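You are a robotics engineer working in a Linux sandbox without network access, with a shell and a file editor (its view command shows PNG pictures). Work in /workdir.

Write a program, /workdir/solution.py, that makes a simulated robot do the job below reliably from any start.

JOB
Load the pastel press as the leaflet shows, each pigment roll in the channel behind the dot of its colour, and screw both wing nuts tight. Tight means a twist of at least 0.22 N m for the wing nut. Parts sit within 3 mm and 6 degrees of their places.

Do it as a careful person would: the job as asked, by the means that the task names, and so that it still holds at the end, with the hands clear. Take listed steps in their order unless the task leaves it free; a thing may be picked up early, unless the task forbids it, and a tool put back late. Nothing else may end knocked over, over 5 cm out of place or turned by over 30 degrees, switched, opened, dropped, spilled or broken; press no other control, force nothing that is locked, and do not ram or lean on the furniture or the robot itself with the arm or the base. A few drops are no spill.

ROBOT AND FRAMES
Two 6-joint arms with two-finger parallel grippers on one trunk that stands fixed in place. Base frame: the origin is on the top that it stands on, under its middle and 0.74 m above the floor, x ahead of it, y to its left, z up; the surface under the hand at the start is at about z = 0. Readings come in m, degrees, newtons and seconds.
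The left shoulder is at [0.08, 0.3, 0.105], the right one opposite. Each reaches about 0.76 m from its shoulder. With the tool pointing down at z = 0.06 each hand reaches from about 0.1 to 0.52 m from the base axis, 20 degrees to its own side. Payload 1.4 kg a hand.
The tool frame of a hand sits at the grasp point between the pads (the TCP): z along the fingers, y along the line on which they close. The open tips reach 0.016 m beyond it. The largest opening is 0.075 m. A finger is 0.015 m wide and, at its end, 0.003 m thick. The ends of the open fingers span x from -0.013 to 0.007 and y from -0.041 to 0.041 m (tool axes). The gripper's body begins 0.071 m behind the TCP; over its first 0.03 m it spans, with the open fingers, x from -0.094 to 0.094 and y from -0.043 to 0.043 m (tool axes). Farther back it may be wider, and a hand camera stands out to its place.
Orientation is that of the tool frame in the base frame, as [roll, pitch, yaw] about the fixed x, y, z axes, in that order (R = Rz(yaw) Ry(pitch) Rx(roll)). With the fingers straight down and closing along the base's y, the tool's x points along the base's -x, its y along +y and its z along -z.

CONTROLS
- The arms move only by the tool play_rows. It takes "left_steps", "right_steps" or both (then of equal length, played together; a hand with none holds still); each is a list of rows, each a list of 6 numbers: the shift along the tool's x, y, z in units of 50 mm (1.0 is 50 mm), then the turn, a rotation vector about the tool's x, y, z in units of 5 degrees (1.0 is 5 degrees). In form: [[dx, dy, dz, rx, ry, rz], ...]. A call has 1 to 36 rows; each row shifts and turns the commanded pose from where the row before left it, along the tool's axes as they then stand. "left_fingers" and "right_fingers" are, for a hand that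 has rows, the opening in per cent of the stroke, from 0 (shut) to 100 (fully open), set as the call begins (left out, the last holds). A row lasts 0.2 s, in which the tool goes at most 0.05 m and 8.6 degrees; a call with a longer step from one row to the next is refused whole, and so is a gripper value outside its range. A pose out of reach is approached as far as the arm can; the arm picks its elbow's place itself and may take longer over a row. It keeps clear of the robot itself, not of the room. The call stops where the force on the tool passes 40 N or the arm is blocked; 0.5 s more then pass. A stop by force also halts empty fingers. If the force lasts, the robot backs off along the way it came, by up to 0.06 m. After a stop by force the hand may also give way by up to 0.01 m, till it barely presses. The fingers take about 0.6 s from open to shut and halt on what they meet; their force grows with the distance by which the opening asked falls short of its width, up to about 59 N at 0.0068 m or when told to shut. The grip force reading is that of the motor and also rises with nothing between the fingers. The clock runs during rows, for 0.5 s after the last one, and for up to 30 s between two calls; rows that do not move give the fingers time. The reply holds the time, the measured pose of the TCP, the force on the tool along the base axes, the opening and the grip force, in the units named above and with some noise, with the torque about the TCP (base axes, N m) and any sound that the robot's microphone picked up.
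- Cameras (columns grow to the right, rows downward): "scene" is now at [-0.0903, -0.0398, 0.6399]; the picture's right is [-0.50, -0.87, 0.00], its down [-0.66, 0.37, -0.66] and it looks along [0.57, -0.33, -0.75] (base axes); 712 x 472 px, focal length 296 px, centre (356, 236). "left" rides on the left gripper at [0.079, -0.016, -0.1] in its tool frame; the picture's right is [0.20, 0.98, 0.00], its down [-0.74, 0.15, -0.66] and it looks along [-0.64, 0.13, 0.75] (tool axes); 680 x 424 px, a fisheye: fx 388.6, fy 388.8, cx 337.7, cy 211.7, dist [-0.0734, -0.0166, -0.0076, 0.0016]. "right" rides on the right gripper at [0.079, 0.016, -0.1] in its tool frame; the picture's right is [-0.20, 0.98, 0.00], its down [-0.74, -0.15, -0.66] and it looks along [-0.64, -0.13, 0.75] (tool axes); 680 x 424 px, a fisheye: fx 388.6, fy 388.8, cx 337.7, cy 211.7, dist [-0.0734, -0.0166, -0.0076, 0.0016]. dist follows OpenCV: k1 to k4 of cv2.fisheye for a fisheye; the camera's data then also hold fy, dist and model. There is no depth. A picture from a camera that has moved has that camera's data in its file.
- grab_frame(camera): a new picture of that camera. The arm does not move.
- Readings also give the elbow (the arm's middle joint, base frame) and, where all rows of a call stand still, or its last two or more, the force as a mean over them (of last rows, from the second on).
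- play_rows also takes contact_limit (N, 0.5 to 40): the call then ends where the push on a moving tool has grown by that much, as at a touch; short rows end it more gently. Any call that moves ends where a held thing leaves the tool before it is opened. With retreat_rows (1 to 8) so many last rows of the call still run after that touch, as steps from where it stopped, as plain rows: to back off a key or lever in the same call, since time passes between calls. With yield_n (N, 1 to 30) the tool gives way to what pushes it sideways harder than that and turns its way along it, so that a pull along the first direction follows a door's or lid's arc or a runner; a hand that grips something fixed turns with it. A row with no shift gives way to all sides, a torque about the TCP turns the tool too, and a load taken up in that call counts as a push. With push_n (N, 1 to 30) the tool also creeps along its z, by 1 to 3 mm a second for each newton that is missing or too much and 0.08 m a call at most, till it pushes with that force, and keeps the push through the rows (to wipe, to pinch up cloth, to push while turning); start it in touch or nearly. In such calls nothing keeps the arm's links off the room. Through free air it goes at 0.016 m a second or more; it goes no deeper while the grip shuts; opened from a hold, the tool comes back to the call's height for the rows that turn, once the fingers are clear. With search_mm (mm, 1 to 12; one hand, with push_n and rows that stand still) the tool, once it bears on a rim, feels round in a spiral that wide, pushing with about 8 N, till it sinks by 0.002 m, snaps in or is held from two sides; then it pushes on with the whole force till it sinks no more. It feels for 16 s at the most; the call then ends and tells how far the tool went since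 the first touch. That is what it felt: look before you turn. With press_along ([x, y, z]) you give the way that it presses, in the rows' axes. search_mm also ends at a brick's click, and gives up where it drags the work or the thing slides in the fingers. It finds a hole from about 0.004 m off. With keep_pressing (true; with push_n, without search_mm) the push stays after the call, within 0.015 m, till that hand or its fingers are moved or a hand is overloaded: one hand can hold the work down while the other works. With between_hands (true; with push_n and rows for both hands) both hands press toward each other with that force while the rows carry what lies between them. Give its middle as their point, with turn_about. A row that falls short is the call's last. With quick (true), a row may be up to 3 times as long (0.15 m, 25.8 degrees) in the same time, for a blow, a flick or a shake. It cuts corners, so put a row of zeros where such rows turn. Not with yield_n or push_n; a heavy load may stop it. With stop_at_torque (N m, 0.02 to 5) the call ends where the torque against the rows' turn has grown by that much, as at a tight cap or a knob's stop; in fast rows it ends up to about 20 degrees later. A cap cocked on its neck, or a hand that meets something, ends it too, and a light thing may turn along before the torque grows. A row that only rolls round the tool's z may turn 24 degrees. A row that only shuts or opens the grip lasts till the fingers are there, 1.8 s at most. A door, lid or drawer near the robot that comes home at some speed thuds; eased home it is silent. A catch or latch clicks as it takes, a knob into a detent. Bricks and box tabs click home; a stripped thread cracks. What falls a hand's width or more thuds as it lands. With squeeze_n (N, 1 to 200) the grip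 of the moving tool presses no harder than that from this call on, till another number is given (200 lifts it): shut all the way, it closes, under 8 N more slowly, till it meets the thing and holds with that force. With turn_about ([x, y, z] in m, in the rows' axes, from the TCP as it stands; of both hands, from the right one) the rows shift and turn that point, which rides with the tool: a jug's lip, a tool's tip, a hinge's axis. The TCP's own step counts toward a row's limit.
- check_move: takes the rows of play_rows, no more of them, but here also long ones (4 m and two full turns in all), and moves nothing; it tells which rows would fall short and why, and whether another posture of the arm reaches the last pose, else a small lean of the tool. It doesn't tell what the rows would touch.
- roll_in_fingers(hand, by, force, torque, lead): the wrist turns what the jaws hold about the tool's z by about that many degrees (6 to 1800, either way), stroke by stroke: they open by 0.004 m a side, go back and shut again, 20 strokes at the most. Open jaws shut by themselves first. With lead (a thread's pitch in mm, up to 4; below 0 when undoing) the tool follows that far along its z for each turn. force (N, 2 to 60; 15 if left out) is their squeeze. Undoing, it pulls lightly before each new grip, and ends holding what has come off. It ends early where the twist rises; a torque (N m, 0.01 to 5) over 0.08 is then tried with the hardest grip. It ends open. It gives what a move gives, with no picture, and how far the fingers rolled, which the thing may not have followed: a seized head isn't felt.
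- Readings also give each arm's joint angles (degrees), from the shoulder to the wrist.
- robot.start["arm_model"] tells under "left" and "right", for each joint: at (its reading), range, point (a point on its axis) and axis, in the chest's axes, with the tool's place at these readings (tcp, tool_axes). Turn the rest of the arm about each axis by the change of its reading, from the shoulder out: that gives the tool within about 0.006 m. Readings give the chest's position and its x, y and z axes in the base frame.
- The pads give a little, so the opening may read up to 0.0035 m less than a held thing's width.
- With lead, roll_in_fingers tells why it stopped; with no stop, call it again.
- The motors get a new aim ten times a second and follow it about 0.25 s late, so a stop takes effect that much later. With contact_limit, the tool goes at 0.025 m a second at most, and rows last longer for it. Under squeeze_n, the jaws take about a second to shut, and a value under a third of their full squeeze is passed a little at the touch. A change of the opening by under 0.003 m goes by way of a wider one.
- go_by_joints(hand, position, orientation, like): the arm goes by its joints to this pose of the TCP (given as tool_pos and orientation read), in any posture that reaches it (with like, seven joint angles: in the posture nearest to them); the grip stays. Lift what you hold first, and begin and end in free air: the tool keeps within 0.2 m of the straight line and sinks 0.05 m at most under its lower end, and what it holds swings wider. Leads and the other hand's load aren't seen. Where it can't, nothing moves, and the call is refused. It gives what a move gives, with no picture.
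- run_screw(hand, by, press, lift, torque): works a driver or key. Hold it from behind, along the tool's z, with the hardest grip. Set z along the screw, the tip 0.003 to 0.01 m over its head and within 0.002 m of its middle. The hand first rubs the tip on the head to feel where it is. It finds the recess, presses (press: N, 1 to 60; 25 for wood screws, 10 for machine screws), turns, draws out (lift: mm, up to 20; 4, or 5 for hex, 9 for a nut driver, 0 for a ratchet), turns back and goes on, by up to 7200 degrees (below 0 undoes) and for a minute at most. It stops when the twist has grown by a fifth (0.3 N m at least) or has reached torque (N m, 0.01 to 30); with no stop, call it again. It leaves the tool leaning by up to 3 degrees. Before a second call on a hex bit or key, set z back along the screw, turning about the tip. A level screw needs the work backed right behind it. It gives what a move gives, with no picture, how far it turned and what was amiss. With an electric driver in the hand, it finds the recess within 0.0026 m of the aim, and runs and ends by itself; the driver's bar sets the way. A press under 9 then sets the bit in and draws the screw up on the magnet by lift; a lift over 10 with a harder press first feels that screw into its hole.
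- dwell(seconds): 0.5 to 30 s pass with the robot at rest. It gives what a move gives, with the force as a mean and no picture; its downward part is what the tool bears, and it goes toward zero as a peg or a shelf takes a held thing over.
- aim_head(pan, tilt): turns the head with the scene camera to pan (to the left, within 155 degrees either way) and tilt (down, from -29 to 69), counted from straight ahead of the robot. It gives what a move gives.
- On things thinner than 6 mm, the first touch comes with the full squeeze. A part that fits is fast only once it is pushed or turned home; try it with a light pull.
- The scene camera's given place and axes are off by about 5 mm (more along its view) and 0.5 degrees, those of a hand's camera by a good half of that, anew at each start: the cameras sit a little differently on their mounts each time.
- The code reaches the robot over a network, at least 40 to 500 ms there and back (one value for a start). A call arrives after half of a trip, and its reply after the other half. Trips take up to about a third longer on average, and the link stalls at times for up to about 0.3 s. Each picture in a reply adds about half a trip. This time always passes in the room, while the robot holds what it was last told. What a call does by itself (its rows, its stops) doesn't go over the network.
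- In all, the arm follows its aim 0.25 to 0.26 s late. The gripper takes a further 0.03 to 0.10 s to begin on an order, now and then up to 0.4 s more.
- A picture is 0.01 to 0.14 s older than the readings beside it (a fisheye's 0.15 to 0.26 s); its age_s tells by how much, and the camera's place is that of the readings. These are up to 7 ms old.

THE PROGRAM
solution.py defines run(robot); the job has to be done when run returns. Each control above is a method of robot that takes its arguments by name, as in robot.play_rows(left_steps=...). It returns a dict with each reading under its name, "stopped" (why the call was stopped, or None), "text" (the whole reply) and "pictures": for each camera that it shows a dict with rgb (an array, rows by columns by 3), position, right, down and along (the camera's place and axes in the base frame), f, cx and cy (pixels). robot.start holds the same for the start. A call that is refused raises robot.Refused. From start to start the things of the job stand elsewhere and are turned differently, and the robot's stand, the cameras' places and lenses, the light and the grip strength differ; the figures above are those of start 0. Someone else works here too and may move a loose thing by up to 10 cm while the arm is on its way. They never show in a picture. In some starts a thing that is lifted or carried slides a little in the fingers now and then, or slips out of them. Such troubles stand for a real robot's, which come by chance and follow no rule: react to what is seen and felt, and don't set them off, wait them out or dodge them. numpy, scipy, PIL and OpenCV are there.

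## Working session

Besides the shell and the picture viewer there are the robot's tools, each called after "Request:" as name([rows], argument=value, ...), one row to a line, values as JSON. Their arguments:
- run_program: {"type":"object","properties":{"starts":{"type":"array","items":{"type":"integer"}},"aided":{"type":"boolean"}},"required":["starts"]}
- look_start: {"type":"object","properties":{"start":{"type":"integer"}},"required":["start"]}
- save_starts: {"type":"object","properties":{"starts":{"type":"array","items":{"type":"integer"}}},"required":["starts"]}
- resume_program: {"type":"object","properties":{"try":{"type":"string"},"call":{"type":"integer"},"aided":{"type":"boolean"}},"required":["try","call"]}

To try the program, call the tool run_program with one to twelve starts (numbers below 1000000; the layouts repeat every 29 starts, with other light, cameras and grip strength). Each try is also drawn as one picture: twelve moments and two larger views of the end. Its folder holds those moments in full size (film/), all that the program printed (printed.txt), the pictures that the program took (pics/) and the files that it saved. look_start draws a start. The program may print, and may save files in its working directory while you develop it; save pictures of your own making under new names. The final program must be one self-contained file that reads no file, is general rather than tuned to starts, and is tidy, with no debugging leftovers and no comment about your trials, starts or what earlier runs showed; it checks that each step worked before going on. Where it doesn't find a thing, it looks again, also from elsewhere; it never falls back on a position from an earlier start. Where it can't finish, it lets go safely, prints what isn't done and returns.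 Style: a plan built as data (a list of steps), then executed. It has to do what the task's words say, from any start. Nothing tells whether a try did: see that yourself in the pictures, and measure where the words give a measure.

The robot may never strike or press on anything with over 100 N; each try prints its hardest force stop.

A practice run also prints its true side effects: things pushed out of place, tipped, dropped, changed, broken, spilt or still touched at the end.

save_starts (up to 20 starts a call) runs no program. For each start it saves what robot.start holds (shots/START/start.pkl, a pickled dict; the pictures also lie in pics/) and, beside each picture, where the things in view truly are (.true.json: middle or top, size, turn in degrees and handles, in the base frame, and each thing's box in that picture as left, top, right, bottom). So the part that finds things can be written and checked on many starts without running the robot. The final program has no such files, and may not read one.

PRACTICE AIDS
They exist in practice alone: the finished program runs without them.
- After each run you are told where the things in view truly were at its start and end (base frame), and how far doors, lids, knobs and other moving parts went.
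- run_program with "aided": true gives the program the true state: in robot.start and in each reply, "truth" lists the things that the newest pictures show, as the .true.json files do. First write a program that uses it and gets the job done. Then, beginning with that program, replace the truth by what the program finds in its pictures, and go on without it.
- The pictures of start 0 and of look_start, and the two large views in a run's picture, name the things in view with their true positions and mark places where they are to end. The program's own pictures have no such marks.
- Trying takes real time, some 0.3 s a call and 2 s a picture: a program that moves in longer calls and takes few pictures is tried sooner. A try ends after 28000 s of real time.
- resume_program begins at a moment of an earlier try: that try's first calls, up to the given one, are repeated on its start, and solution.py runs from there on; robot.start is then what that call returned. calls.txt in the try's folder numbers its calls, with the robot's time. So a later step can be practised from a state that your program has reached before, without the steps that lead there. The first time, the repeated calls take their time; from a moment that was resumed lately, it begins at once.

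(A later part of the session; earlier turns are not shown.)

```bash
cd /workdir; cat src/70_moulds.py
```

```text
# -------------------------------------------------------------------------------------- moulds

SHUT_TIP = np.vstack([FINGER, FINGER * (1, -1, 1)])[[0, 2, 3, 5, 6, 8, 9, 11]] * MM
MOULD_RIM = np.pad(np.vstack([grid(np.linspace(-83, 83, 12), (-29, 29), 4), grid((-83, 83), (-10, 10), 4)]) * MM, ((0, 0), (0, 1)))
PULL_STEP = 10 * MM
WALL_DEPTH = 11 * MM                                    # a fingertip that pushes is this far below the mould's top
HOOK_PRESS = {"hole": 6.5, "channel": 3.0, "wall": 0}   # N
PECKS = np.array([(0, 0), (0, 0), (1.4, 0), (-1.4, 0), (0, 1.4), (0, -1.4), (2.6, 0), (-2.6, 0)]) * MM   # where a stud is felt for


def facing_out(hand, place):
    """A part's place, turned end for end if that makes its x axis point away from the arm's foot."""
    return place @ flat_pose(0, 0, np.pi * (np.cos(yaw_of(place) - hand.bearing(place[:3, 3])) < 0))


def mould_grasps(job, mould):
    """The tool poses, in the mould's axes, with which the arm can set it on the studs; the best first."""
    hand, grasps = job.hand, []
    seat = facing_out(hand, raised(job.press(), mould.seat))
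    for along, lean in grid((-30, -15, 0), np.arange(5, 50, 5), 0)[:, :2]:
        grasp = shift(along * MM) @ tips_down(lean * DEG, 3.5 * MM)
        if all(hand.gap(raised(seat, rise) @ grasp, OPEN, LEAFLET + (mould.name,)) > 0
               for rise in (0, STUD_TOP + 18 * MM - mould.seat)):
            grasps.append((abs(lean - 27) + abs(along + 15) / 3, len(grasps), grasp))
    return [grasp for _, _, grasp in sorted(grasps)]


def grasp_for(job, mould, place, grasps, ignore=LEAFLET):
    """The first of the grasps that the arm can take, and lift from, with the mould at that place."""
    hand, place = job.hand, facing_out(job.hand, place)
    for grasp in grasps:
        further = shift(*about_z(hand.bearing(place[:3, 3])) @ (6 * MM, 0, 45 * MM))
        if hand.reach(further @ place @ grasp) is not None and hand.gap(place @ grasp, OPEN, ignore + (mould.name,)) > 0:
            return grasp


def end_pinch(job, mould, place, least_gap, give_way):
    """The firmest grip on the near end of a mould at that place, if the leaflet may have to give way that far."""
    hand, place = job.hand, facing_out(job.hand, place)
    further = shift(*about_z(hand.bearing(place[:3, 3])) @ (3 * MM, 0, 15 * MM))
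    for inward, depth in ((25, 13), (12, 10), (7, 7)):
        for askew in np.array([0, -11, 11, -22, 22]) * DEG:
            astride = flat_pose((inward - 83 + 29 * abs(np.tan(askew))) * MM, 0, askew, mould.height - depth * MM)
            grasps = [astride @ tips_down(lean, 0) for lean in np.arange(30, 58, 2.5) * DEG]
            if hand.reach(further @ place @ grasps[-1]) is not None:
                grasp = next(grasp for grasp in grasps if hand.reach(further @ place @ grasp) is not None)
                if (hand.grasp_gap(place @ grasp, OPEN, LEAFLET + (mould.name,)) > least_gap
                        and hand.gap(place @ grasp, OPEN, (mould.name,)) > -give_way):
                    return grasp


def handy_place(job, mould, pinch, grasps):
    """A free place on the board where a pinched mould can be set down and then grasped properly."""
    hand, options = job.hand, []
    for point in apply(job.press(), grid(np.arange(-340, 341, 20), np.arange(-120, 121, 20), BOARD_TOP / MM) * MM):
        out = np.linalg.norm(point[:2] - hand.arm.foot)
        for turn in np.arange(-45, 46, 15) * DEG if 0.4 < out < 0.66 else ():
            place = flat_pose(*point[:2], hand.bearing(point) + turn, BOARD_TOP)
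            room = job.room.gap(moved_balls(place, MOULD_RIM), ("table", "board", mould.name))
            way = np.linalg.norm(point - job.place(mould)[:3, 3])
            if room > 10 * MM:
                options.append((min(room, 25 * MM) - 0.05 * way - 0.01 * abs(turn) - 0.2 * max(0, out - 0.58), len(options), place))
    for ignore in ((), LEAFLET):
        for _, _, place in sorted(options, reverse=True):
            if (hand.gap(raised(place, 2 * MM) @ pinch, OPEN, ignore + (mould.name,)) > 0
                    and surely(hand, place, lambda near: grasp_for(job, mould, near, grasps[::2], ignore))):
                return place
    raise Trouble(f"there is no room for the {mould.name}")


def surely(hand, place, grip_at):
    """Whether there is a grip also if the mould comes to lie a little farther out and turned."""
    out = shift(*about_z(hand.bearing(place[:3, 3])) @ (10 * MM, 0, 0))
    near_by = [out @ place @ flat_pose(0, 0, turn) for turn in (-7 * DEG, 7 * DEG)]
    return all(grip_at(near) is not None for near in (*near_by, place))


def carry_closer(job, mould, pinch, grasps):
    """Take a mould by its near end, where the fingers turn it square, and set it down within easy reach."""
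    square = pose(about_z(-wrap(yaw_of(pinch), np.pi)) @ pinch[:3, :3], pinch[:3, 3] * (1, 0, 1))
    hand, place = job.hand, handy_place(job, mould, square, grasps)
    make_way(job, [job.place(mould) @ pinch, place @ square])
    DEV(job, None, "carry plan", lean=180 - tilt_of(pinch) / DEG, at=pinch[:3, 3] / MM, askew=wrap(yaw_of(pinch), np.pi) / DEG, to=place[:2, 3])
    pick(job, mould, lambda lying: lying @ pinch, (40 * MM, 20 * MM), mould.JAWS)
    job.hold(mould, inverse(square))
    hand.go(raised(place @ square, 35 * MM), margin=25 * MM)
    DEV(job, hand.look(), "carried", [(mould.shape, job.place(mould))])
    hand.move(raised(place @ square, -2 * MM), 4 * MM, free=False)
    let_go(job, OPEN)
    job.note(mould, place)


@cache
def tip_section(lean, roll, height):
    """The lowest corner of the shut fingers, and the level cut through them that far above it."""
    corners = SHUT_TIP @ pointing(0, lean, roll).T
    lowest = corners[corners[:, 2].argmin()]
    heights = corners[:, 2] - lowest[2] - height
    low, high = np.nonzero((heights[:, None] < 0) & (heights > 0))
    return lowest, corners[low] + (corners[high] - corners[low]) * (heights[low] / (heights[low] - heights[high]))[:, None]


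def hook_pose(hand, place, hook, axes, clear=0.0):
    """The shut fingers at a hook of a mould, or that far clear of it; `axes`: turn from the bearing, lean and roll."""
    point, out = apply(place, hook.point), place[:3, :3] @ hook.out
    heading = hand.bearing(point) + axes[0]
    if hook.kind == "wall":
        tip, section = tip_section(*axes[1:].round(3), WALL_DEPTH)
        clear += max(0, *(tip - section) @ about_z(-heading) @ out)
        point = point - WALL_DEPTH * UP
    else:
        section = tip_section(*axes[1:].round(3), 2.5 * MM)[1]
        tip = np.append(cv2.minEnclosingCircle((section[:, :2] / MM).astype(np.float32))[0], section[0, 2] / MM) * MM
    return pose(pointing(heading, *axes[1:]), point + clear * out - about_z(heading) @ tip)


def hook_axes(hand, place, hook, options):
    """Of some ways of holding the tool at a hook, the best for being plain and having room."""
    strains, best = np.abs(options - (0, 35 * DEG, 0)) @ (0.3, 2, 0.4) / DEG, (-np.inf, None)
    for strain, axes in zip(np.sort(strains), options[np.argsort(strains)]):
        if 28 - strain < best[0]:
            break
        room = hand.grasp_gap(hook_pose(hand, place, hook, axes, 7 * MM), 0, LEAFLET) / MM
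        if room > 8 and 2 * min(room, 14) - strain > best[0]:
            best = (2 * min(room, 14) - strain, axes)
    return best[1]


def slip_risk(hand, place, hook, axes, way):
    """How likely the fingertip is to slide off as it draws that way; None if it cannot draw that way at all."""
    if hook.kind == "wall":
        return 0 if (place[:3, :3] @ hook.out) @ about_z(way)[:, 0] < -np.cos(25 * DEG) else None
    shallow = max(0, (axes[1] + 0.16 * abs(axes[2])) / DEG - 54)
    sideways = abs(wrap(way + np.pi - hand.bearing(apply(place, hook.point)) - axes[0])) / DEG
    return 0.5 + shallow / 8 + max(0, sideways - 35) / 15 if hook.kind == "hole" else shallow / 25


def dragged(place, point, direction):
    """Where a mould gets to as a point of it is drawn one step that way."""
    lever, step = place[:3, :3] @ (*point[:2], 0), about_z(direction) @ (PULL_STEP, 0, 0)
    turn = cross(lever, step)[2] / (lever @ lever + (51 * MM) ** 2)
    return flat_pose(*(place[:3, 3] + lever + step)[:2], yaw_of(place) + turn, place[2, 3]) @ shift(-point[0], -point[1])


def awkwardness(hand, place):
    """How far out a mould lies, with what its lying crosswise costs in reach."""
    crosswise = abs(np.sin(yaw_of(place) - hand.bearing(place[:3, 3])))
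    return np.linalg.norm(place[:2, 3] - hand.arm.foot) + 0.12 * crosswise ** 2


def plan_pull(job, mould, give_way):
    """Search for a way of drawing a mould to where it can be grasped, or at least nearer.

    A push on a wall may prepare a pull by a hole. Gives the first hook to use, and for each of its steps
    the place of the mould and the axes of the tool.
    """
    hand, to_press, lying = job.hand, inverse(job.press()), job.place(mould)
    on_table = lying[2, 3] < 3 * MM and tilt_of(lying) < 3 * DEG
    start = flat_pose(*lying[:2, 3], yaw_of(lying), 0 if on_table else BOARD_TOP)
    floor = ("table", mould.name) + (() if on_table else ("board",))
    least_gap = min(10 * MM, job.room.gap(moved_balls(start, MOULD_RIM), floor) - MM)

    def overhang(place, hook):
        loaded = [np.zeros(3)] + [hook.point] * (hook.kind != "wall")
        return 0 if on_table else max(-15 * MM, *(beyond_board(apply(to_press @ place, point)) for point in loaded))

    def slides(place, hook):
        return job.room.gap(moved_balls(place, MOULD_RIM), floor) > least_gap and overhang(place, hook) <= overhang(start, hook) + MM

    def grip_at(place):
        return end_pinch(job, mould, place, 5 * MM, give_way)
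    ways = grid(np.arange(-30, 31, 15), np.arange(30, 76, 5), (0, -20, 20, -35, 35, -50, 50, -65, 65, -80, 80)) * DEG
    changes, order = grid((0, -5, 5), (0, -2.5, 2.5), (0, -8, 8)) * DEG, count()
    queue, best, seen = [], (awkwardness(hand, start) - 15 * MM, None, None), set()

    def offer(cost, place, *rest):
        heappush(queue, (cost + awkwardness(hand, place), next(order), cost, place, *rest))

    def offer_hooks(cost, place, hooks, earlier):
        for hook in hooks:
            for side in (-1, 1):
                offer(cost, place, hook, None, ways[side * ways[:, 2] >= 0], (), earlier)
    offer_hooks(0, start, mould.hooks, None)
    while queue and len(seen) < 3000:
        _, _, cost, place, hook, direction, options, steps, earlier = heappop(queue)
        grain = 8 if steps else 16
        cell = (hook, grain, options[:, 2].mean() > 0, *np.rint(np.append(place[:2, 3] / MM, yaw_of(place) / DEG) / grain))
        if cell in seen:
            continue
        seen.add(cell)
        job.room.put(mould.name, place, mould.low, mould.high)
        axes = hook_axes(hand, place, hook, options) if slides(place, hook) else None
        if axes is None:
            continue
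        steps = (*steps, (place, axes))
        if len(steps) > 2 and surely(hand, place, grip_at):
            best = (0, *(earlier or (hook, steps)))
            break
        best = min(best, (awkwardness(hand, place) + cost / 10, *(earlier or (hook, steps))), key=lambda option: option[0])
        if hook.kind == "wall" and len(steps) > 2:
            holes = [other for other in mould.hooks if other.kind == "hole"]
            nearest = min(holes, key=lambda hole: np.linalg.norm(apply(place, hole.point)[:2] - hand.arm.foot))
            offer_hooks(cost + PULL_STEP, place, [nearest], (hook, steps))
        for way in np.arange(0, 360, 22.5) * DEG if direction is None else direction + np.array([0, -22.5, 22.5]) * DEG:
            risk = slip_risk(hand, place, hook, axes, way)
            if risk is not None:
                spent = cost + PULL_STEP * (0.3 + 0.1 * (way != direction) + risk)
                offer(spent, dragged(place, hook.point, way), hook, way, axes + changes, steps, earlier)
    job.furnish()
    if best[1] is None:
        raise Trouble(f"the {mould.name} is out of the arm's reach")
    DEV(job, None, "pull plan", seen=len(seen), solved=best[0] == 0, kind=best[1].kind, hook=np.divide(best[1].point, MM), axes=best[2][0][1] / DEG, steps=len(best[2]))
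    return best[1:]


def pull_closer(job, mould, give_way):
    """Draw or push a mould a little way with a fingertip; a long pull would work the tip out of a hole."""
    hand = job.hand

    def ready(place):
        return hook_pose(hand, place, hook, steps[0][1], 8 * MM)
    for heights in ((40 * MM,), (24 * MM, 10 * MM)):
        hook, steps = plan_pull(job, mould, give_way)
        steps = steps[:6 if hook.kind == "hole" else 10]
        make_way(job, [hook_pose(hand, place, hook, axes) for place, axes in steps[::2]])
        close_in(job, mould, ready, heights, 0)
    points = np.array([apply(place, hook.point) for place, _ in steps])
    seen_at = shift(*apply(job.place(mould), hook.point) - points[0])
    poses = [hook_pose(hand, seen_at @ place, hook, axes) for place, axes in steps]
    tip, press = apply(inverse(poses[0]) @ seen_at, points[0]), HOOK_PRESS[hook.kind]
    hand.arrive(ready(seen_at @ steps[0][0]), 0.8 * MM, tip)
    DEV(job, None, "over hole", miss=hand.miss(ready(seen_at @ steps[0][0]), tip))
    hand.move(poses[0], 2 * MM, free=False)
    if press:
        hand.bear(press * UP, tip)
        ahead = unit(poses[0][:3, 2] * (1, 1, 0))
        hand.run([hand.arm.solve(shift(*depth * MM * ahead) @ poses[0])[0] for depth in (1, 2, 3, 4)], free=False)
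    DEV(job, hand.look(), "hooked", [(mould.shape, job.place(mould))], miss=hand.miss(poses[0], tip), F=hand.force())
    path = []
    for before, after, way in zip(poses, poses[1:], unit(np.diff(points, axis=0) * (1, 1, 0))):
        for part in (1 / 3, 2 / 3, 1):
            q = hand.arm.solve(between(before, after, part))[0]
            drag = 0.6 * (press + 7 * mould.mass) * min(1, (len(path) + 1) / 5)
            path.append(q + hand.give(q, drag * way, tip))
    job.note(mould, steps[-1][0])
    hand.run(path, free=False)
    DEV(job, hand.look(), "pulled", [(mould.shape, job.place(mould))], way=(points[-1] - points[0]) / MM, miss=hand.miss(poses[-1], tip), F=hand.force())
    let_go(job, 0)


def holes_off(job, mould, height):
    """How far each of a mould's holes is from its stud's axis at that height."""
    holes = grid((-STUD_X, STUD_X), 0, 0)
    return apply(inverse(facing_out(job.hand, job.press())) @ facing_out(job.hand, job.place(mould)), holes) - holes - height * UP


def is_seated(job, mould):
    return np.abs(holes_off(job, mould, mould.seat)).max() < 4 * MM


def within_grasp(job, mould):
    """Pull and carry a mould till it can be grasped as the press needs; gives that grasp."""
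    grasps = mould_grasps(job, mould)
    for give_way in (25 + 6 * np.arange(12)) * MM:
        job.note(mould, facing_out(job.hand, job.place(mould)))
        for ignore in ((), LEAFLET):
            grasp = grasp_for(job, mould, job.place(mould), grasps, ignore)
            if grasp is not None:
                return grasp
        pinch = end_pinch(job, mould, job.place(mould), 2 * MM, give_way)
        if pinch is None:
            pull_closer(job, mould, give_way)
        else:
            carry_closer(job, mould, pinch, grasps)
        locate(job, mould)
    raise Trouble(f"the {mould.name} cannot be brought within grasp")


def fit_mould(job, mould):
    """Pick up a mould and lower it over the studs."""
    locate(job, mould)
    if not is_seated(job, mould):
        grasp = within_grasp(job, mould)
        make_way(job, [job.place(mould) @ grasp])
        pick(job, mould, lambda place: place @ grasp, (45 * MM, 22 * MM), mould.JAWS)
        set_on_studs(job, mould)
    job.note(mould, raised(job.press(), mould.seat))
    mould.fitted = True


def set_on_studs(job, mould):
    hand, as_picked = job.hand, job.held

    def at(height, aside=(0, 0)):
        return facing_out(hand, job.press()) @ shift(*aside, height) @ inverse(job.held)

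    def measure(view):
        check_hold(job, view)
        if tilt_of(inverse(as_picked) @ job.held) > 5.5 * DEG:
            raise Trouble(f"the {mould.name} has turned in the fingers")
    measure(hand.look())
    beside = max((at(STUD_TOP + 18 * MM, (0, y)) for y in (-55 * MM, 55 * MM)), key=hand.gap)
    if hand.gap(beside) > 8 * MM:
        hand.go(beside, margin=15 * MM)
        measure(job.look())
    hand.go(at(STUD_TOP + 12 * MM), margin=15 * MM)
    measure(job.look())
    for aside in PECKS:
        for _ in range(3):
            hand.arrive(at(STUD_TOP + 3.5 * MM, aside), 0.6 * MM, job.held[:3, 3])
            measure(job.look())
            DEV(job, None, "over studs", off=holes_off(job, mould, STUD_TOP) / MM)
            if np.abs(holes_off(job, mould, STUD_TOP)[:, :2] - aside).max() < 0.9 * MM:
                break
        hand.move(at(STUD_TOP - 14 * MM, aside), 2 * MM, free=False)
        DEV(job, None, "threading", off=holes_off(job, mould, STUD_TOP) / MM, F=hand.force())
        if holes_off(job, mould, STUD_TOP)[:, 2].max() < -6 * MM:
            break
        hand.move(at(STUD_TOP + 8 * MM), 3 * MM, free=False)
    else:
        raise Trouble(f"the {mould.name} does not go onto the studs")
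    hand.move(at(mould.seat - 4 * MM), 3 * MM, free=False)
    DEV(job, None, "down", off=holes_off(job, mould, mould.seat) / MM, F=hand.force())
    let_go(job, OPEN, 45 * MM)
    job.note(mould, raised(job.press(), mould.seat))
    if not job.track(mould, job.look(), spread([2, 2, 4], [2, 2, 2])):
        raise Trouble(f"the {mould.name} does not show in the press")
    DEV(job, None, "seated", off=holes_off(job, mould, mould.seat) / MM)
    if not is_seated(job, mould):
        raise Trouble(f"the {mould.name} has not gone all the way down")
```

```bash
cd /workdir; cat src/65_parts.py src/80_nuts.py src/90_plan.py
```

```text
# ------------------------------------------------------------------- finding and picking parts

def viewpoint(hand, point, distance, turn):
    """A tool pose from which the camera sees a point clear of the fingertips, from as near as it can."""
    eye = hand.calibration.seat()[:3, 3]
    options = grid(np.arange(12) * 0.03, (0, -20, 20, -40, 40, -65, 65, -90, 90), (10, 0, -10, 20, 30, 40))
    for further, swing, lean in sorted(options, key=lambda row: row[0] * 400 + abs(row[1]) + abs(row[2] - 10) / 2):
        for higher in (10, 22):
            R = pointing(hand.bearing(point) + turn + swing * DEG, lean * DEG)
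            target = pose(R, point - R @ (eye - (distance + further) * about_y(higher * DEG) @ unit(eye)))
            if hand.gap(target, OPEN) > 18 * MM:
                return target


def look_at(job, point, distance, turn=0.0):
    target = viewpoint(job.hand, point, distance, turn)
    if target is not None:
        job.hand.go(target, OPEN)
        return job.look()


def survey(job, turn=0.0, near=None):
    """Look over the bench, stretch by stretch, till no part is missing; the stretches `near` a spot first."""
    stretches = [(-230, -20), (260, -15), (290, -70), (-130, -130), (-280, 70), (-330, -100), (120, 20), (-60, 100),
                 (100, -140), (350, 70), (-400, 0), (-200, -190), (0, 0), (400, -80), (230, 140)]
    if near is not None:
        stretches.sort(key=lambda stretch: np.linalg.norm(stretch - near[:2, 3] / MM))
    for x, y in stretches:
        missing = [part for part in job.parts if part.spot is None]
        if not missing:
            return
        view = look_at(job, apply(job.press(), (x * MM, y * MM, 0.02)), 0.27, turn)
        if view is not None:
            masks = colour_masks(view, job.press())
            DEV(job, view, "survey")
            for part in missing:
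                job.discover(part, view, masks)


def look_over(job):
    """Find the parts; the nut that is farther from the arm is for the farther stud."""
    survey(job)
    found = [nut for nut in job.nuts if nut.spot is not None]
    places = sorted(map(job.place, found), key=lambda place: -np.linalg.norm(place[:2, 3] - job.hand.arm.foot))
    for nut, place in zip(found, places):
        job.note(nut, place)


def locate(job, part):
    """Look for a part from close by where it was last seen; if it is not there, look everywhere."""
    last_seen = part.spot
    for turn in np.array([0, 25, -25, 12]) * DEG:
        if part.spot is None:
            survey(job, turn, last_seen)
        if part.spot is None:
            continue
        view = look_at(job, apply(job.place(part), part.middle), 0.21, turn)
        if view is not None and job.track(part, view, part.doubt(job.place(part))):
            return job.note(part, part.settled(job.place(part), view.pose[:3, 3], job.room))
        job.note(part, None)
        part.upset = True
        if view is not None:
            job.discover(part, view, colour_masks(view, job.press()))
    raise Trouble(f"the {part.name} does not show")


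def close_in(job, part, target, heights, opening):
    """Come down over a part by stages, measuring it anew at each; `target` gives the pose for its place."""
    hand, doubt = job.hand, part.doubt(job.place(part))
    for stage, height in enumerate(heights):
        hand.go(hand.above(target(job.place(part)), height), opening, 15 * MM)
        before, view = job.place(part), job.look()
        if not job.track(part, view, doubt / (1 + 5 * stage)) or np.linalg.norm((job.place(part) - before)[:3, 3]) > 20 * MM:
            raise Trouble(f"the {part.name} is not where it was seen")
        job.note(part, part.settled(job.place(part), view.pose[:3, 3], job.room))


def clearest_grasp(job, part, grasps, ignore=()):
    """Of some tool poses in a part's axes, taken from either side, the one with most room: (merit, pose)."""
    hand, options, ignore = job.hand, [], (part.name, *ignore)
    for rank, grasp in enumerate(grasps):
        for turned in (grasp, flat_pose(0, 0, np.pi) @ grasp):
            target = job.place(part) @ turned
            room = min(hand.grasp_gap(stage, part.JAWS.opening, ignore) for stage in (raised(target, 2 * MM), hand.above(target, 40 * MM)))
            q = hand.arm.solve(target)[0]
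            strain = abs(q[5]) + np.clip(5 - hand.arm.room(q) / DEG, 0, 5) / 2
            options.append((min(room, 12 * MM) - (0.3 * rank + strain) * MM, len(options), turned))
    return max(options)[::2]


def pick(job, part, target, heights, jaws):
    """Grip a part at the pose that `target` gives for its place, and lift it."""
    hand = job.hand
    close_in(job, part, target, heights, jaws.opening)
    grasp = target(job.place(part))
    hand.move(raised(grasp, 3 * MM), 5 * MM)
    hand.arrive(grasp, 0.8 * MM)
    DEV(job, None, "at " + part.name, miss=hand.miss(grasp))
    hand.grip(0, 6, jaws.squeeze)
    if abs(hand.opening() - jaws.width) > 3.5 * MM:
        raise Trouble(f"the fingers did not close on the {part.name}")
    held, job.taken_at, job.jaws = inverse(hand.tool()) @ job.place(part), inverse(job.press()) @ hand.tool(), jaws
    job.hold(part, shift(y=-apply(held, part.middle)[1]) @ held)
    on_studs = job.room.gap_to(STUDS, moved_balls(hand.tool(), hand.held)) < 0
    hand.move(hand.above(hand.tool(), 65 * MM if on_studs else 30 * MM), 8 * MM)


def check_hold(job, view):
    """Measure how the held part sits in the fingers."""
    part = job.holding
    if not job.still_holds():
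        raise Trouble(f"the {part.name} has left the fingers")
    job.screen(view, part)
    fit = search_edges(view, part.shape, job.place(part), part.HELD / 10, 60, 3)
    for widen in (8, 2):
        slid = search_edges(view, part.shape, fit.place, part.HELD * widen, 900, 4)
        if slid.support() < 1.05 * fit.support() + 3:
            break
        fit = slid
    DEV(job, view, "held " + part.name, [(part.shape, fit.place)], fit=fit, by=untwist(inverse(job.place(part)) @ fit.place), part=part)
    if not part.shows_in(fit, True):
        raise Trouble(f"the {part.name} does not sit in the fingers as it should")
    job.hold(part, inverse(job.hand.tool()) @ fit.place)


def let_go(job, opening, lift=35 * MM):
    """Take the load off the arm, open the fingers and rise."""
    hand = job.hand
    job.release()
    rise = hand.straight(hand.tool(), hand.above(hand.tool(), lift), 8 * MM)
    hand.run([hand.joints()] * 4 + rise, opening=opening, squeeze_n=200)


# ---------------------------------------------------------------------------------------- nuts

PITCH = 1.25 * MM
OVER_WINGS = 28 * MM          # the fingertips pass over the wings this much higher than they grip
ROUND_WINGS = 55 * MM         # and clear them at this opening
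WING_PLAY = 21 * DEG          # with the hub between the pads, the wings meet them at this angle
WRIST = 10.0                  # N m that the wrist gives for each radian by which it trails
SNUG, TIGHT = 0.35, 0.6       # N m: what a grip on the wings' ends can give, and what is aimed at


def on_stud(job, end, heading, height):
    """The place of a level nut on the axis of the stud at one end of the press."""
    return flat_pose(*apply(job.press(), (end * STUD_X, 0, 0))[:2], heading, height)


def turning_ranges(job, nut, end, heights, least_lean):
    """The runs of headings over which the hand can work a nut, as (lean, lowest, highest); the handiest first."""
    hand, ranges = job.hand, []
    headings = hand.bearing(on_stud(job, end, 0, 0)[:3, 3]) + np.arange(-90, 91, 5) * DEG
    for lean in np.arange(least_lean, 61, 5) * DEG:
        def free(heading):
            targets = (on_stud(job, end, heading, height) @ tips_down(lean, 3 * MM) for height in heights)
            return all(hand.grasp_gap(target, ROUND_WINGS, (nut.name, ("stud", end))) > 6 * MM for target in targets)
        runs = [list(run) for ok, run in groupby(headings, free) if ok]
        ranges += [(lean, run[0], run[-1]) for run in runs if len(run) > 3]
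    return sorted(ranges, key=lambda run: abs(run[0] - 30 * DEG) - min(run[2] - run[1], 160 * DEG))


def best_stroke(nut_yaw, ranges, firm):
    """The stroke that turns a nut farthest: lean, first and last heading, and how the wings stand to the first.

    Fingers that close with the wings about along them take the hub; with the wings about across
    they take the wings' ends. In between they would wedge, or turn the nut back. A `firm` stroke
    takes the hub if it can, since the fingers slip off the ends as the nut comes tight.
    """
    options = []
    for rank, (lean, low, high) in enumerate(ranges):
        for first in np.arange(high, low + 9 * DEG, -2.5 * DEG):
            wings = (nut_yaw - first + 15 * DEG) % np.pi - 15 * DEG
            if wings < 55 * DEG or abs(wings - np.pi / 2) < 15 * DEG:
                gain = first - low + (wings - WING_PLAY if wings < 55 * DEG else 0)
                bonus = np.pi * (firm and wings < 55 * DEG and gain > 12 * DEG)
                options.append((gain + bonus - 2 * DEG * rank, lean, first, low, wings))
    if not options:
        raise Trouble("the hand cannot get a grip on a wing nut")
    return max(options)[1:]


def see_on_stud(job, nut, end):
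    """Measure how a nut on a stud is turned and how high it sits."""
    view, before = job.look(), job.place(nut)
    job.screen(view, nut)
    places = [on_stud(job, end, yaw_of(before) + turn, before[2, 3]) for turn in np.arange(4) * np.pi / 4]
    fit = best_fit(search_edges(view, nut_outline, place, spread([1.2, 1.2, 1.5], [0.5, 0.5, 20]), 300, 2) for place in places)
    DEV(job, view, "on stud", [(nut_outline, fit.place)], fit=fit, now=untwist(inverse(levelled(before)) @ fit.place), z=fit.place[2, 3] / MM, yaw=yaw_of(fit.place) / DEG % 180)
    if fit.share < 0.5:
        nut.fitted = False
        raise Trouble(f"the {nut.name} does not show on its stud")
    job.note(nut, on_stud(job, end, yaw_of(fit.place), fit.place[2, 3]))


def free_spot(job, part):
    """A place on the board, within easy reach and near a part, that has room round it."""
    points = apply(job.press(), grid(np.arange(-330, 331, 15), np.arange(-105, 106, 15), 20) * MM)
    room = job.room.gaps(np.column_stack([points, np.zeros(len(points))]), ("table", "board", part.name))
    out, away = (np.linalg.norm(points[:, :2] - point[:2], axis=1) for point in (job.hand.arm.foot, job.place(part)[:3, 3]))
    return points[np.argmax(np.minimum(room, 50 * MM) - 0.5 * np.maximum(0, np.abs(out - 0.33) - 0.07) - 0.05 * away), :2]


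def stand_up(job, nut):
    """Take a nut that has fallen over, or stands awkwardly, by the ends of its wings and set it upright at a free spot."""
    hand, jaws, spot = job.hand, nut.BY_WING_ENDS, free_spot(job, nut)
    corners, leans = np.vstack(NUT_BODIES) * MM, np.arange(-40, 61, 5) * DEG

    def astride(lean, side, place):
        wings = apply(place, (0, 0, 14 * MM))
        return flat_pose(*wings[:2], yaw_of(place) + side, apply(place, corners)[:, 2].min()) @ tips_down(lean, 1.5 * MM)

    def set_down(lean, heading, held):
        turned = pose(pointing(heading, lean))
        lowest = min(apply(turned @ held, corners)[:, 2].min(), apply(turned, FINGER[:3] * MM)[:, 2].min())
        return shift(*spot - (turned @ held)[:2, 3], BOARD_TOP + 2 * MM - lowest) @ turned

    def room_at(target):
        return min(hand.grasp_gap(stage, jaws.opening, (nut.name,)) for stage in (raised(target, 2 * MM), raised(target, 30 * MM)))
    options = []
    ends = [(lean, swing) for lean in leans for swing in np.arange(-90, 91, 45) * DEG
            if room_at(pose(pointing(hand.bearing(spot) + swing, lean), (*spot, BOARD_TOP + 18 * MM))) > 0]
    for lean, side, askew in grid(leans, (-np.pi / 2, np.pi / 2), (0, -20 * DEG, 20 * DEG)):
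        grasp = astride(lean, side + askew, job.place(nut))
        room, held = min(room_at(grasp), 6 * MM), inverse(grasp) @ job.place(nut)
        for last_lean, swing in ends if room > -8 * MM else ():
            tilt = tilt_of(set_down(last_lean, hand.bearing(spot) + swing, held) @ held)
            merit = 2 * room / MM - max(tilt / DEG, 15) / 2 - abs(swing) - abs(askew) / DEG
            options.append((merit, tilt, lean, side + askew, last_lean, swing))
    if not options:
        raise Trouble(f"the {nut.name} lies where it cannot be stood up")
    merit, tilt, lean, side, last_lean, swing = max(options)
    DEV(job, None, "stand up", merit=merit, tilt=tilt / DEG, lean=lean / DEG, last=last_lean / DEG, swing=swing / DEG, spot_xy=spot)
    pick(job, nut, partial(astride, lean, side), (45 * MM, 22 * MM), jaws)
    target = set_down(last_lean, hand.bearing(spot) + swing, job.held)
    hand.go(raised(target, 25 * MM), margin=15 * MM)
    DEV(job, hand.look(), "tipped nut", [(nut_outline, job.place(nut))])
    hand.move(raised(target, -2 * MM), 3 * MM, free=False)
    let_go(job, 66 * MM)
    job.note(nut, flat_pose(*spot, yaw_of(job.place(nut)), BOARD_TOP))


def start_nut(job, nut, end):
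    """Pick up a nut, set it on a stud and give it its first turn."""
    hand = job.hand
    ranges = turning_ranges(job, nut, end, (STUD_TOP - 8 * MM, STUD_TOP + 15 * MM), -10)
    if not ranges:
        raise Trouble("the stud is out of the arm's reach")
    options = [(*clearest_grasp(job, nut, [tips_down(lean, 2 * MM)]), low, high) for lean, low, high in ranges]
    merit, grasp, low, high = max(options, key=lambda option: min(option[0], 5 * MM))
    DEV(job, None, "nut plan", merit=merit / MM, lean=180 - tilt_of(grasp) / DEG, span=(high - low) / DEG)
    if merit < -6 * MM:
        return stand_up(job, nut)
    flip = flat_pose(0, 0, np.pi * (grasp[0, 0] > 0))
    job.note(nut, job.place(nut) @ flip)
    grasp = flip @ grasp
    pick(job, nut, lambda place: levelled(place) @ grasp, (45 * MM, 22 * MM), nut.JAWS)
    check_hold(job, hand.look())

    def at(heading, height, aside=(0, 0)):
        return on_stud(job, end, heading, STUD_TOP + height) @ shift(*aside) @ inverse(job.held)
    hand.go(hand.above(at(high, 0), 25 * MM), margin=15 * MM)
    check_hold(job, job.look())
    hand.move(at(high, 8 * MM), 5 * MM)
    for aside in PECKS:
        check_hold(job, job.look())
        hand.arrive(at(high, 3 * MM, aside), 0.5 * MM, job.held[:3, 3])
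        hand.move(at(high, -10 * MM, aside), 1.5 * MM, free=False)
        DEV(job, None, "nut down", now=untwist(inverse(on_stud(job, end, high, STUD_TOP)) @ job.place(nut)), F=hand.force())
        if job.place(nut)[2, 3] < STUD_TOP - 2.5 * MM:
            break
        hand.move(at(high, 8 * MM), 3 * MM, free=False)
    else:
        raise Trouble(f"the {nut.name} does not go onto its stud")
    path = [hand.arm.solve(at(heading, -10 * MM))[0] for heading in np.linspace(high, low, 2 + int((high - low) / (6 * DEG)))]
    job.release()
    nut.fitted = True
    hand.run(path, free=False)
    job.note(nut, on_stud(job, end, low, STUD_TOP - 4.5 * MM))
    let_go(job, ROUND_WINGS, OVER_WINGS)


def stroke(job, nut, end, ranges, firm):
    """Grip a nut afresh and turn it on; gives the twist that it took."""
    hand = job.hand

    def at(heading):
        return on_stud(job, end, heading, max(job.place(nut)[2, 3], NUT_SEAT)) @ tips_down(lean, 3 * MM)

    def turn(headings, **options):
        try:
            hand.run([hand.arm.solve(at(heading))[0] for heading in headings], free=False, **options)
        except Stop as stop:
            if "left the tool" in str(stop):
                return low, SNUG
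            if "torque" not in str(stop):
                raise
            return headings[-1] + wrap(yaw_of(hand.tool() @ inverse(at(headings[-1])))), 0.0
        return headings[-1], -WRIST * hand.miss(at(headings[-1]))[5]
    lean, first, low, wings = best_stroke(yaw_of(job.place(nut)), ranges, firm)
    hand.go(hand.above(at(first), OVER_WINGS), ROUND_WINGS, 8 * MM)
    see_on_stud(job, nut, end)
    lean, first, low, wings = best_stroke(yaw_of(job.place(nut)), ranges, firm)
    if np.abs(hand.miss(at(first))[3:]).max() > 8 * DEG:
        hand.go(hand.above(at(first), OVER_WINGS), ROUND_WINGS, 8 * MM)
    hand.move(at(first), 7 * MM, free=False)
    by_hub = wings < 55 * DEG
    sweep = np.linspace(first, low, 2 + int((first - low) / (7.5 * DEG)))
    heading, twist_now = turn([first] * 2 + list(sweep), opening=0, stop_at_torque=SNUG)
    DEV(job, None, "   swept", left=(heading - low) / DEG, twist=twist_now, T=hand.torque()[2], opening=hand.opening() / MM)
    while heading > low + 2 * DEG and twist_now < (TIGHT if by_hub else SNUG):
        heading, twist_now = turn(np.linspace(heading, max(low, heading - (6 if twist_now > 0.2 else 9) * DEG), 3)[1:])
        DEV(job, None, "   turn", left=(heading - low) / DEG, twist=twist_now, T=hand.torque()[2], opening=hand.opening() / MM)
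    wings = WING_PLAY if by_hub and twist_now > 0.2 else min(wings, WING_PLAY) if by_hub else wings
    job.note(nut, on_stud(job, end, heading + wings, job.place(nut)[2, 3] - PITCH * (first - heading) / (2 * np.pi)))
    DEV(job, None, "stroke", lean=lean / DEG, wings=wings / DEG, turned=(first - heading) / DEG, twist=twist_now)
    let_go(job, ROUND_WINGS, OVER_WINGS)
    return twist_now


def tighten(job, nut, end):
    """Turn a nut on, stroke by stroke, till it is down and tight."""
    ranges, snug = turning_ranges(job, nut, end, (NUT_SEAT + 2 * MM, STUD_TOP + 10 * MM), 15), 0
    DEV(job, None, "ranges", ranges=np.array([(lean, high - low) for lean, low, high in ranges[:4]]) / DEG)
    for _ in range(100):
        twist_now = stroke(job, nut, end, ranges, snug > 0 or job.place(nut)[2, 3] < NUT_SEAT + 0.5 * MM)
        snug = snug + 1 if twist_now >= SNUG else 0
        if twist_now > TIGHT or snug > 2:
            see_on_stud(job, nut, end)
            if job.place(nut)[2, 3] > NUT_SEAT + 2.5 * MM:
                raise Trouble(f"the {nut.name} binds before it is down")
            return
    raise Trouble(f"the {nut.name} does not come tight")


def fit_nut(job, nut, far):
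    """Screw a nut tight on the stud that is farther from the arm, or on the nearer one."""
    end = int(np.sign(np.cos(yaw_of(job.press()) - job.hand.bearing(job.press()[:3, 3])))) * (1 if far else -1)
    bearing = job.hand.bearing(on_stud(job, end, 0, 0)[:3, 3])
    make_way(job, [on_stud(job, end, bearing + turn, NUT_SEAT) @ tips_down(40 * DEG, 0) for turn in (-20 * DEG, 0, 20 * DEG)])
    for _ in range(5):
        if nut.fitted:
            return tighten(job, nut, end)
        locate(job, nut)
        if tilt_of(job.place(nut)) > 40 * DEG:
            stand_up(job, nut)
        elif np.linalg.norm((job.place(nut) - on_stud(job, end, 0, 0))[:2, 3]) < 6 * MM:
            nut.fitted = True
        else:
            start_nut(job, nut, end)
    raise Trouble(f"the {nut.name} does not stay upright")


# ---------------------------------------------------------------------------------------- plan

ATTEMPTS = 5


def recover(job):
    """After a step has failed: put back what is still in the fingers, and draw the hand clear."""
    hand, part = job.hand, job.holding
    if hand is None:
        return
    if job.still_holds():
        back = job.press() @ job.taken_at
        hand.move(hand.above(hand.tool(), 60 * MM), 6 * MM, free=False)
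        hand.go(hand.above(back, 30 * MM), margin=15 * MM)
        hand.move(back, 4 * MM, free=False)
    elif part is not None:
        fallen = levelled(job.place(part))
        job.release()
        job.note(part, raised(fallen, BOARD_TOP - part.low[2] * MM - fallen[2, 3]))
    let_go(job, min(OPEN, max(hand.opening() + 15 * MM, ROUND_WINGS)), 45 * MM)


def park(job):
    job.hand.grip(OPEN)
    job.hand.run(job.hand.route(job.hand.lifted(job.hand.joints(), 0.22), 15 * MM))


def plan(job):
    first, second = job.nuts
    return [
        ("find the press", find_press),
        ("find the leaflet", locate_leaflet),
        ("calibrate the hand", calibrate),
        ("read the dots", read_dots),
        ("look over the parts", look_over),
        ("set the lower mould on the studs", fit_mould, job.lower),
        ("lay the first roll", lay_roll),
        ("lay the second roll", lay_roll),
        ("lay the third roll", lay_roll),
        ("check the rolls", check_rolls),
        ("set the upper mould on the studs", fit_mould, job.upper),
        ("screw the far wing nut tight", fit_nut, first, True),
        ("screw the near wing nut tight", fit_nut, second, False),
        ("try the far wing nut again", fit_nut, first, True),
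        ("try the near wing nut again", fit_nut, second, False),
        ("take the hand away", park),
    ]


def carry_out(job, name, step, *arguments):
    """Do one step, trying again after a failure; tells whether it worked."""
    for _ in range(ATTEMPTS):
        try:
            step(job, *arguments)
            return True
        except (Trouble, job.robot.Refused) as trouble:
            print(f"{name}: {trouble}")
            DEV(job, None, "TROUBLE", why=f"{name}: {trouble}")
        for _ in range(2):
            try:
                recover(job)
                break
            except (Trouble, job.robot.Refused) as trouble:
                print(f"while drawing back: {trouble}")
                DEV(job, None, "TROUBLE", why=f"recover: {trouble}")
    return False


def run(robot):
    job = Job(robot)
    steps = plan(job)
    for index, step in enumerate(steps):
        if not carry_out(job, *step):
            print("Not done: " + "; ".join(name for name, *_ in steps[index:]))
            return
    print("The press is loaded and both wing nuts are tight.")
```

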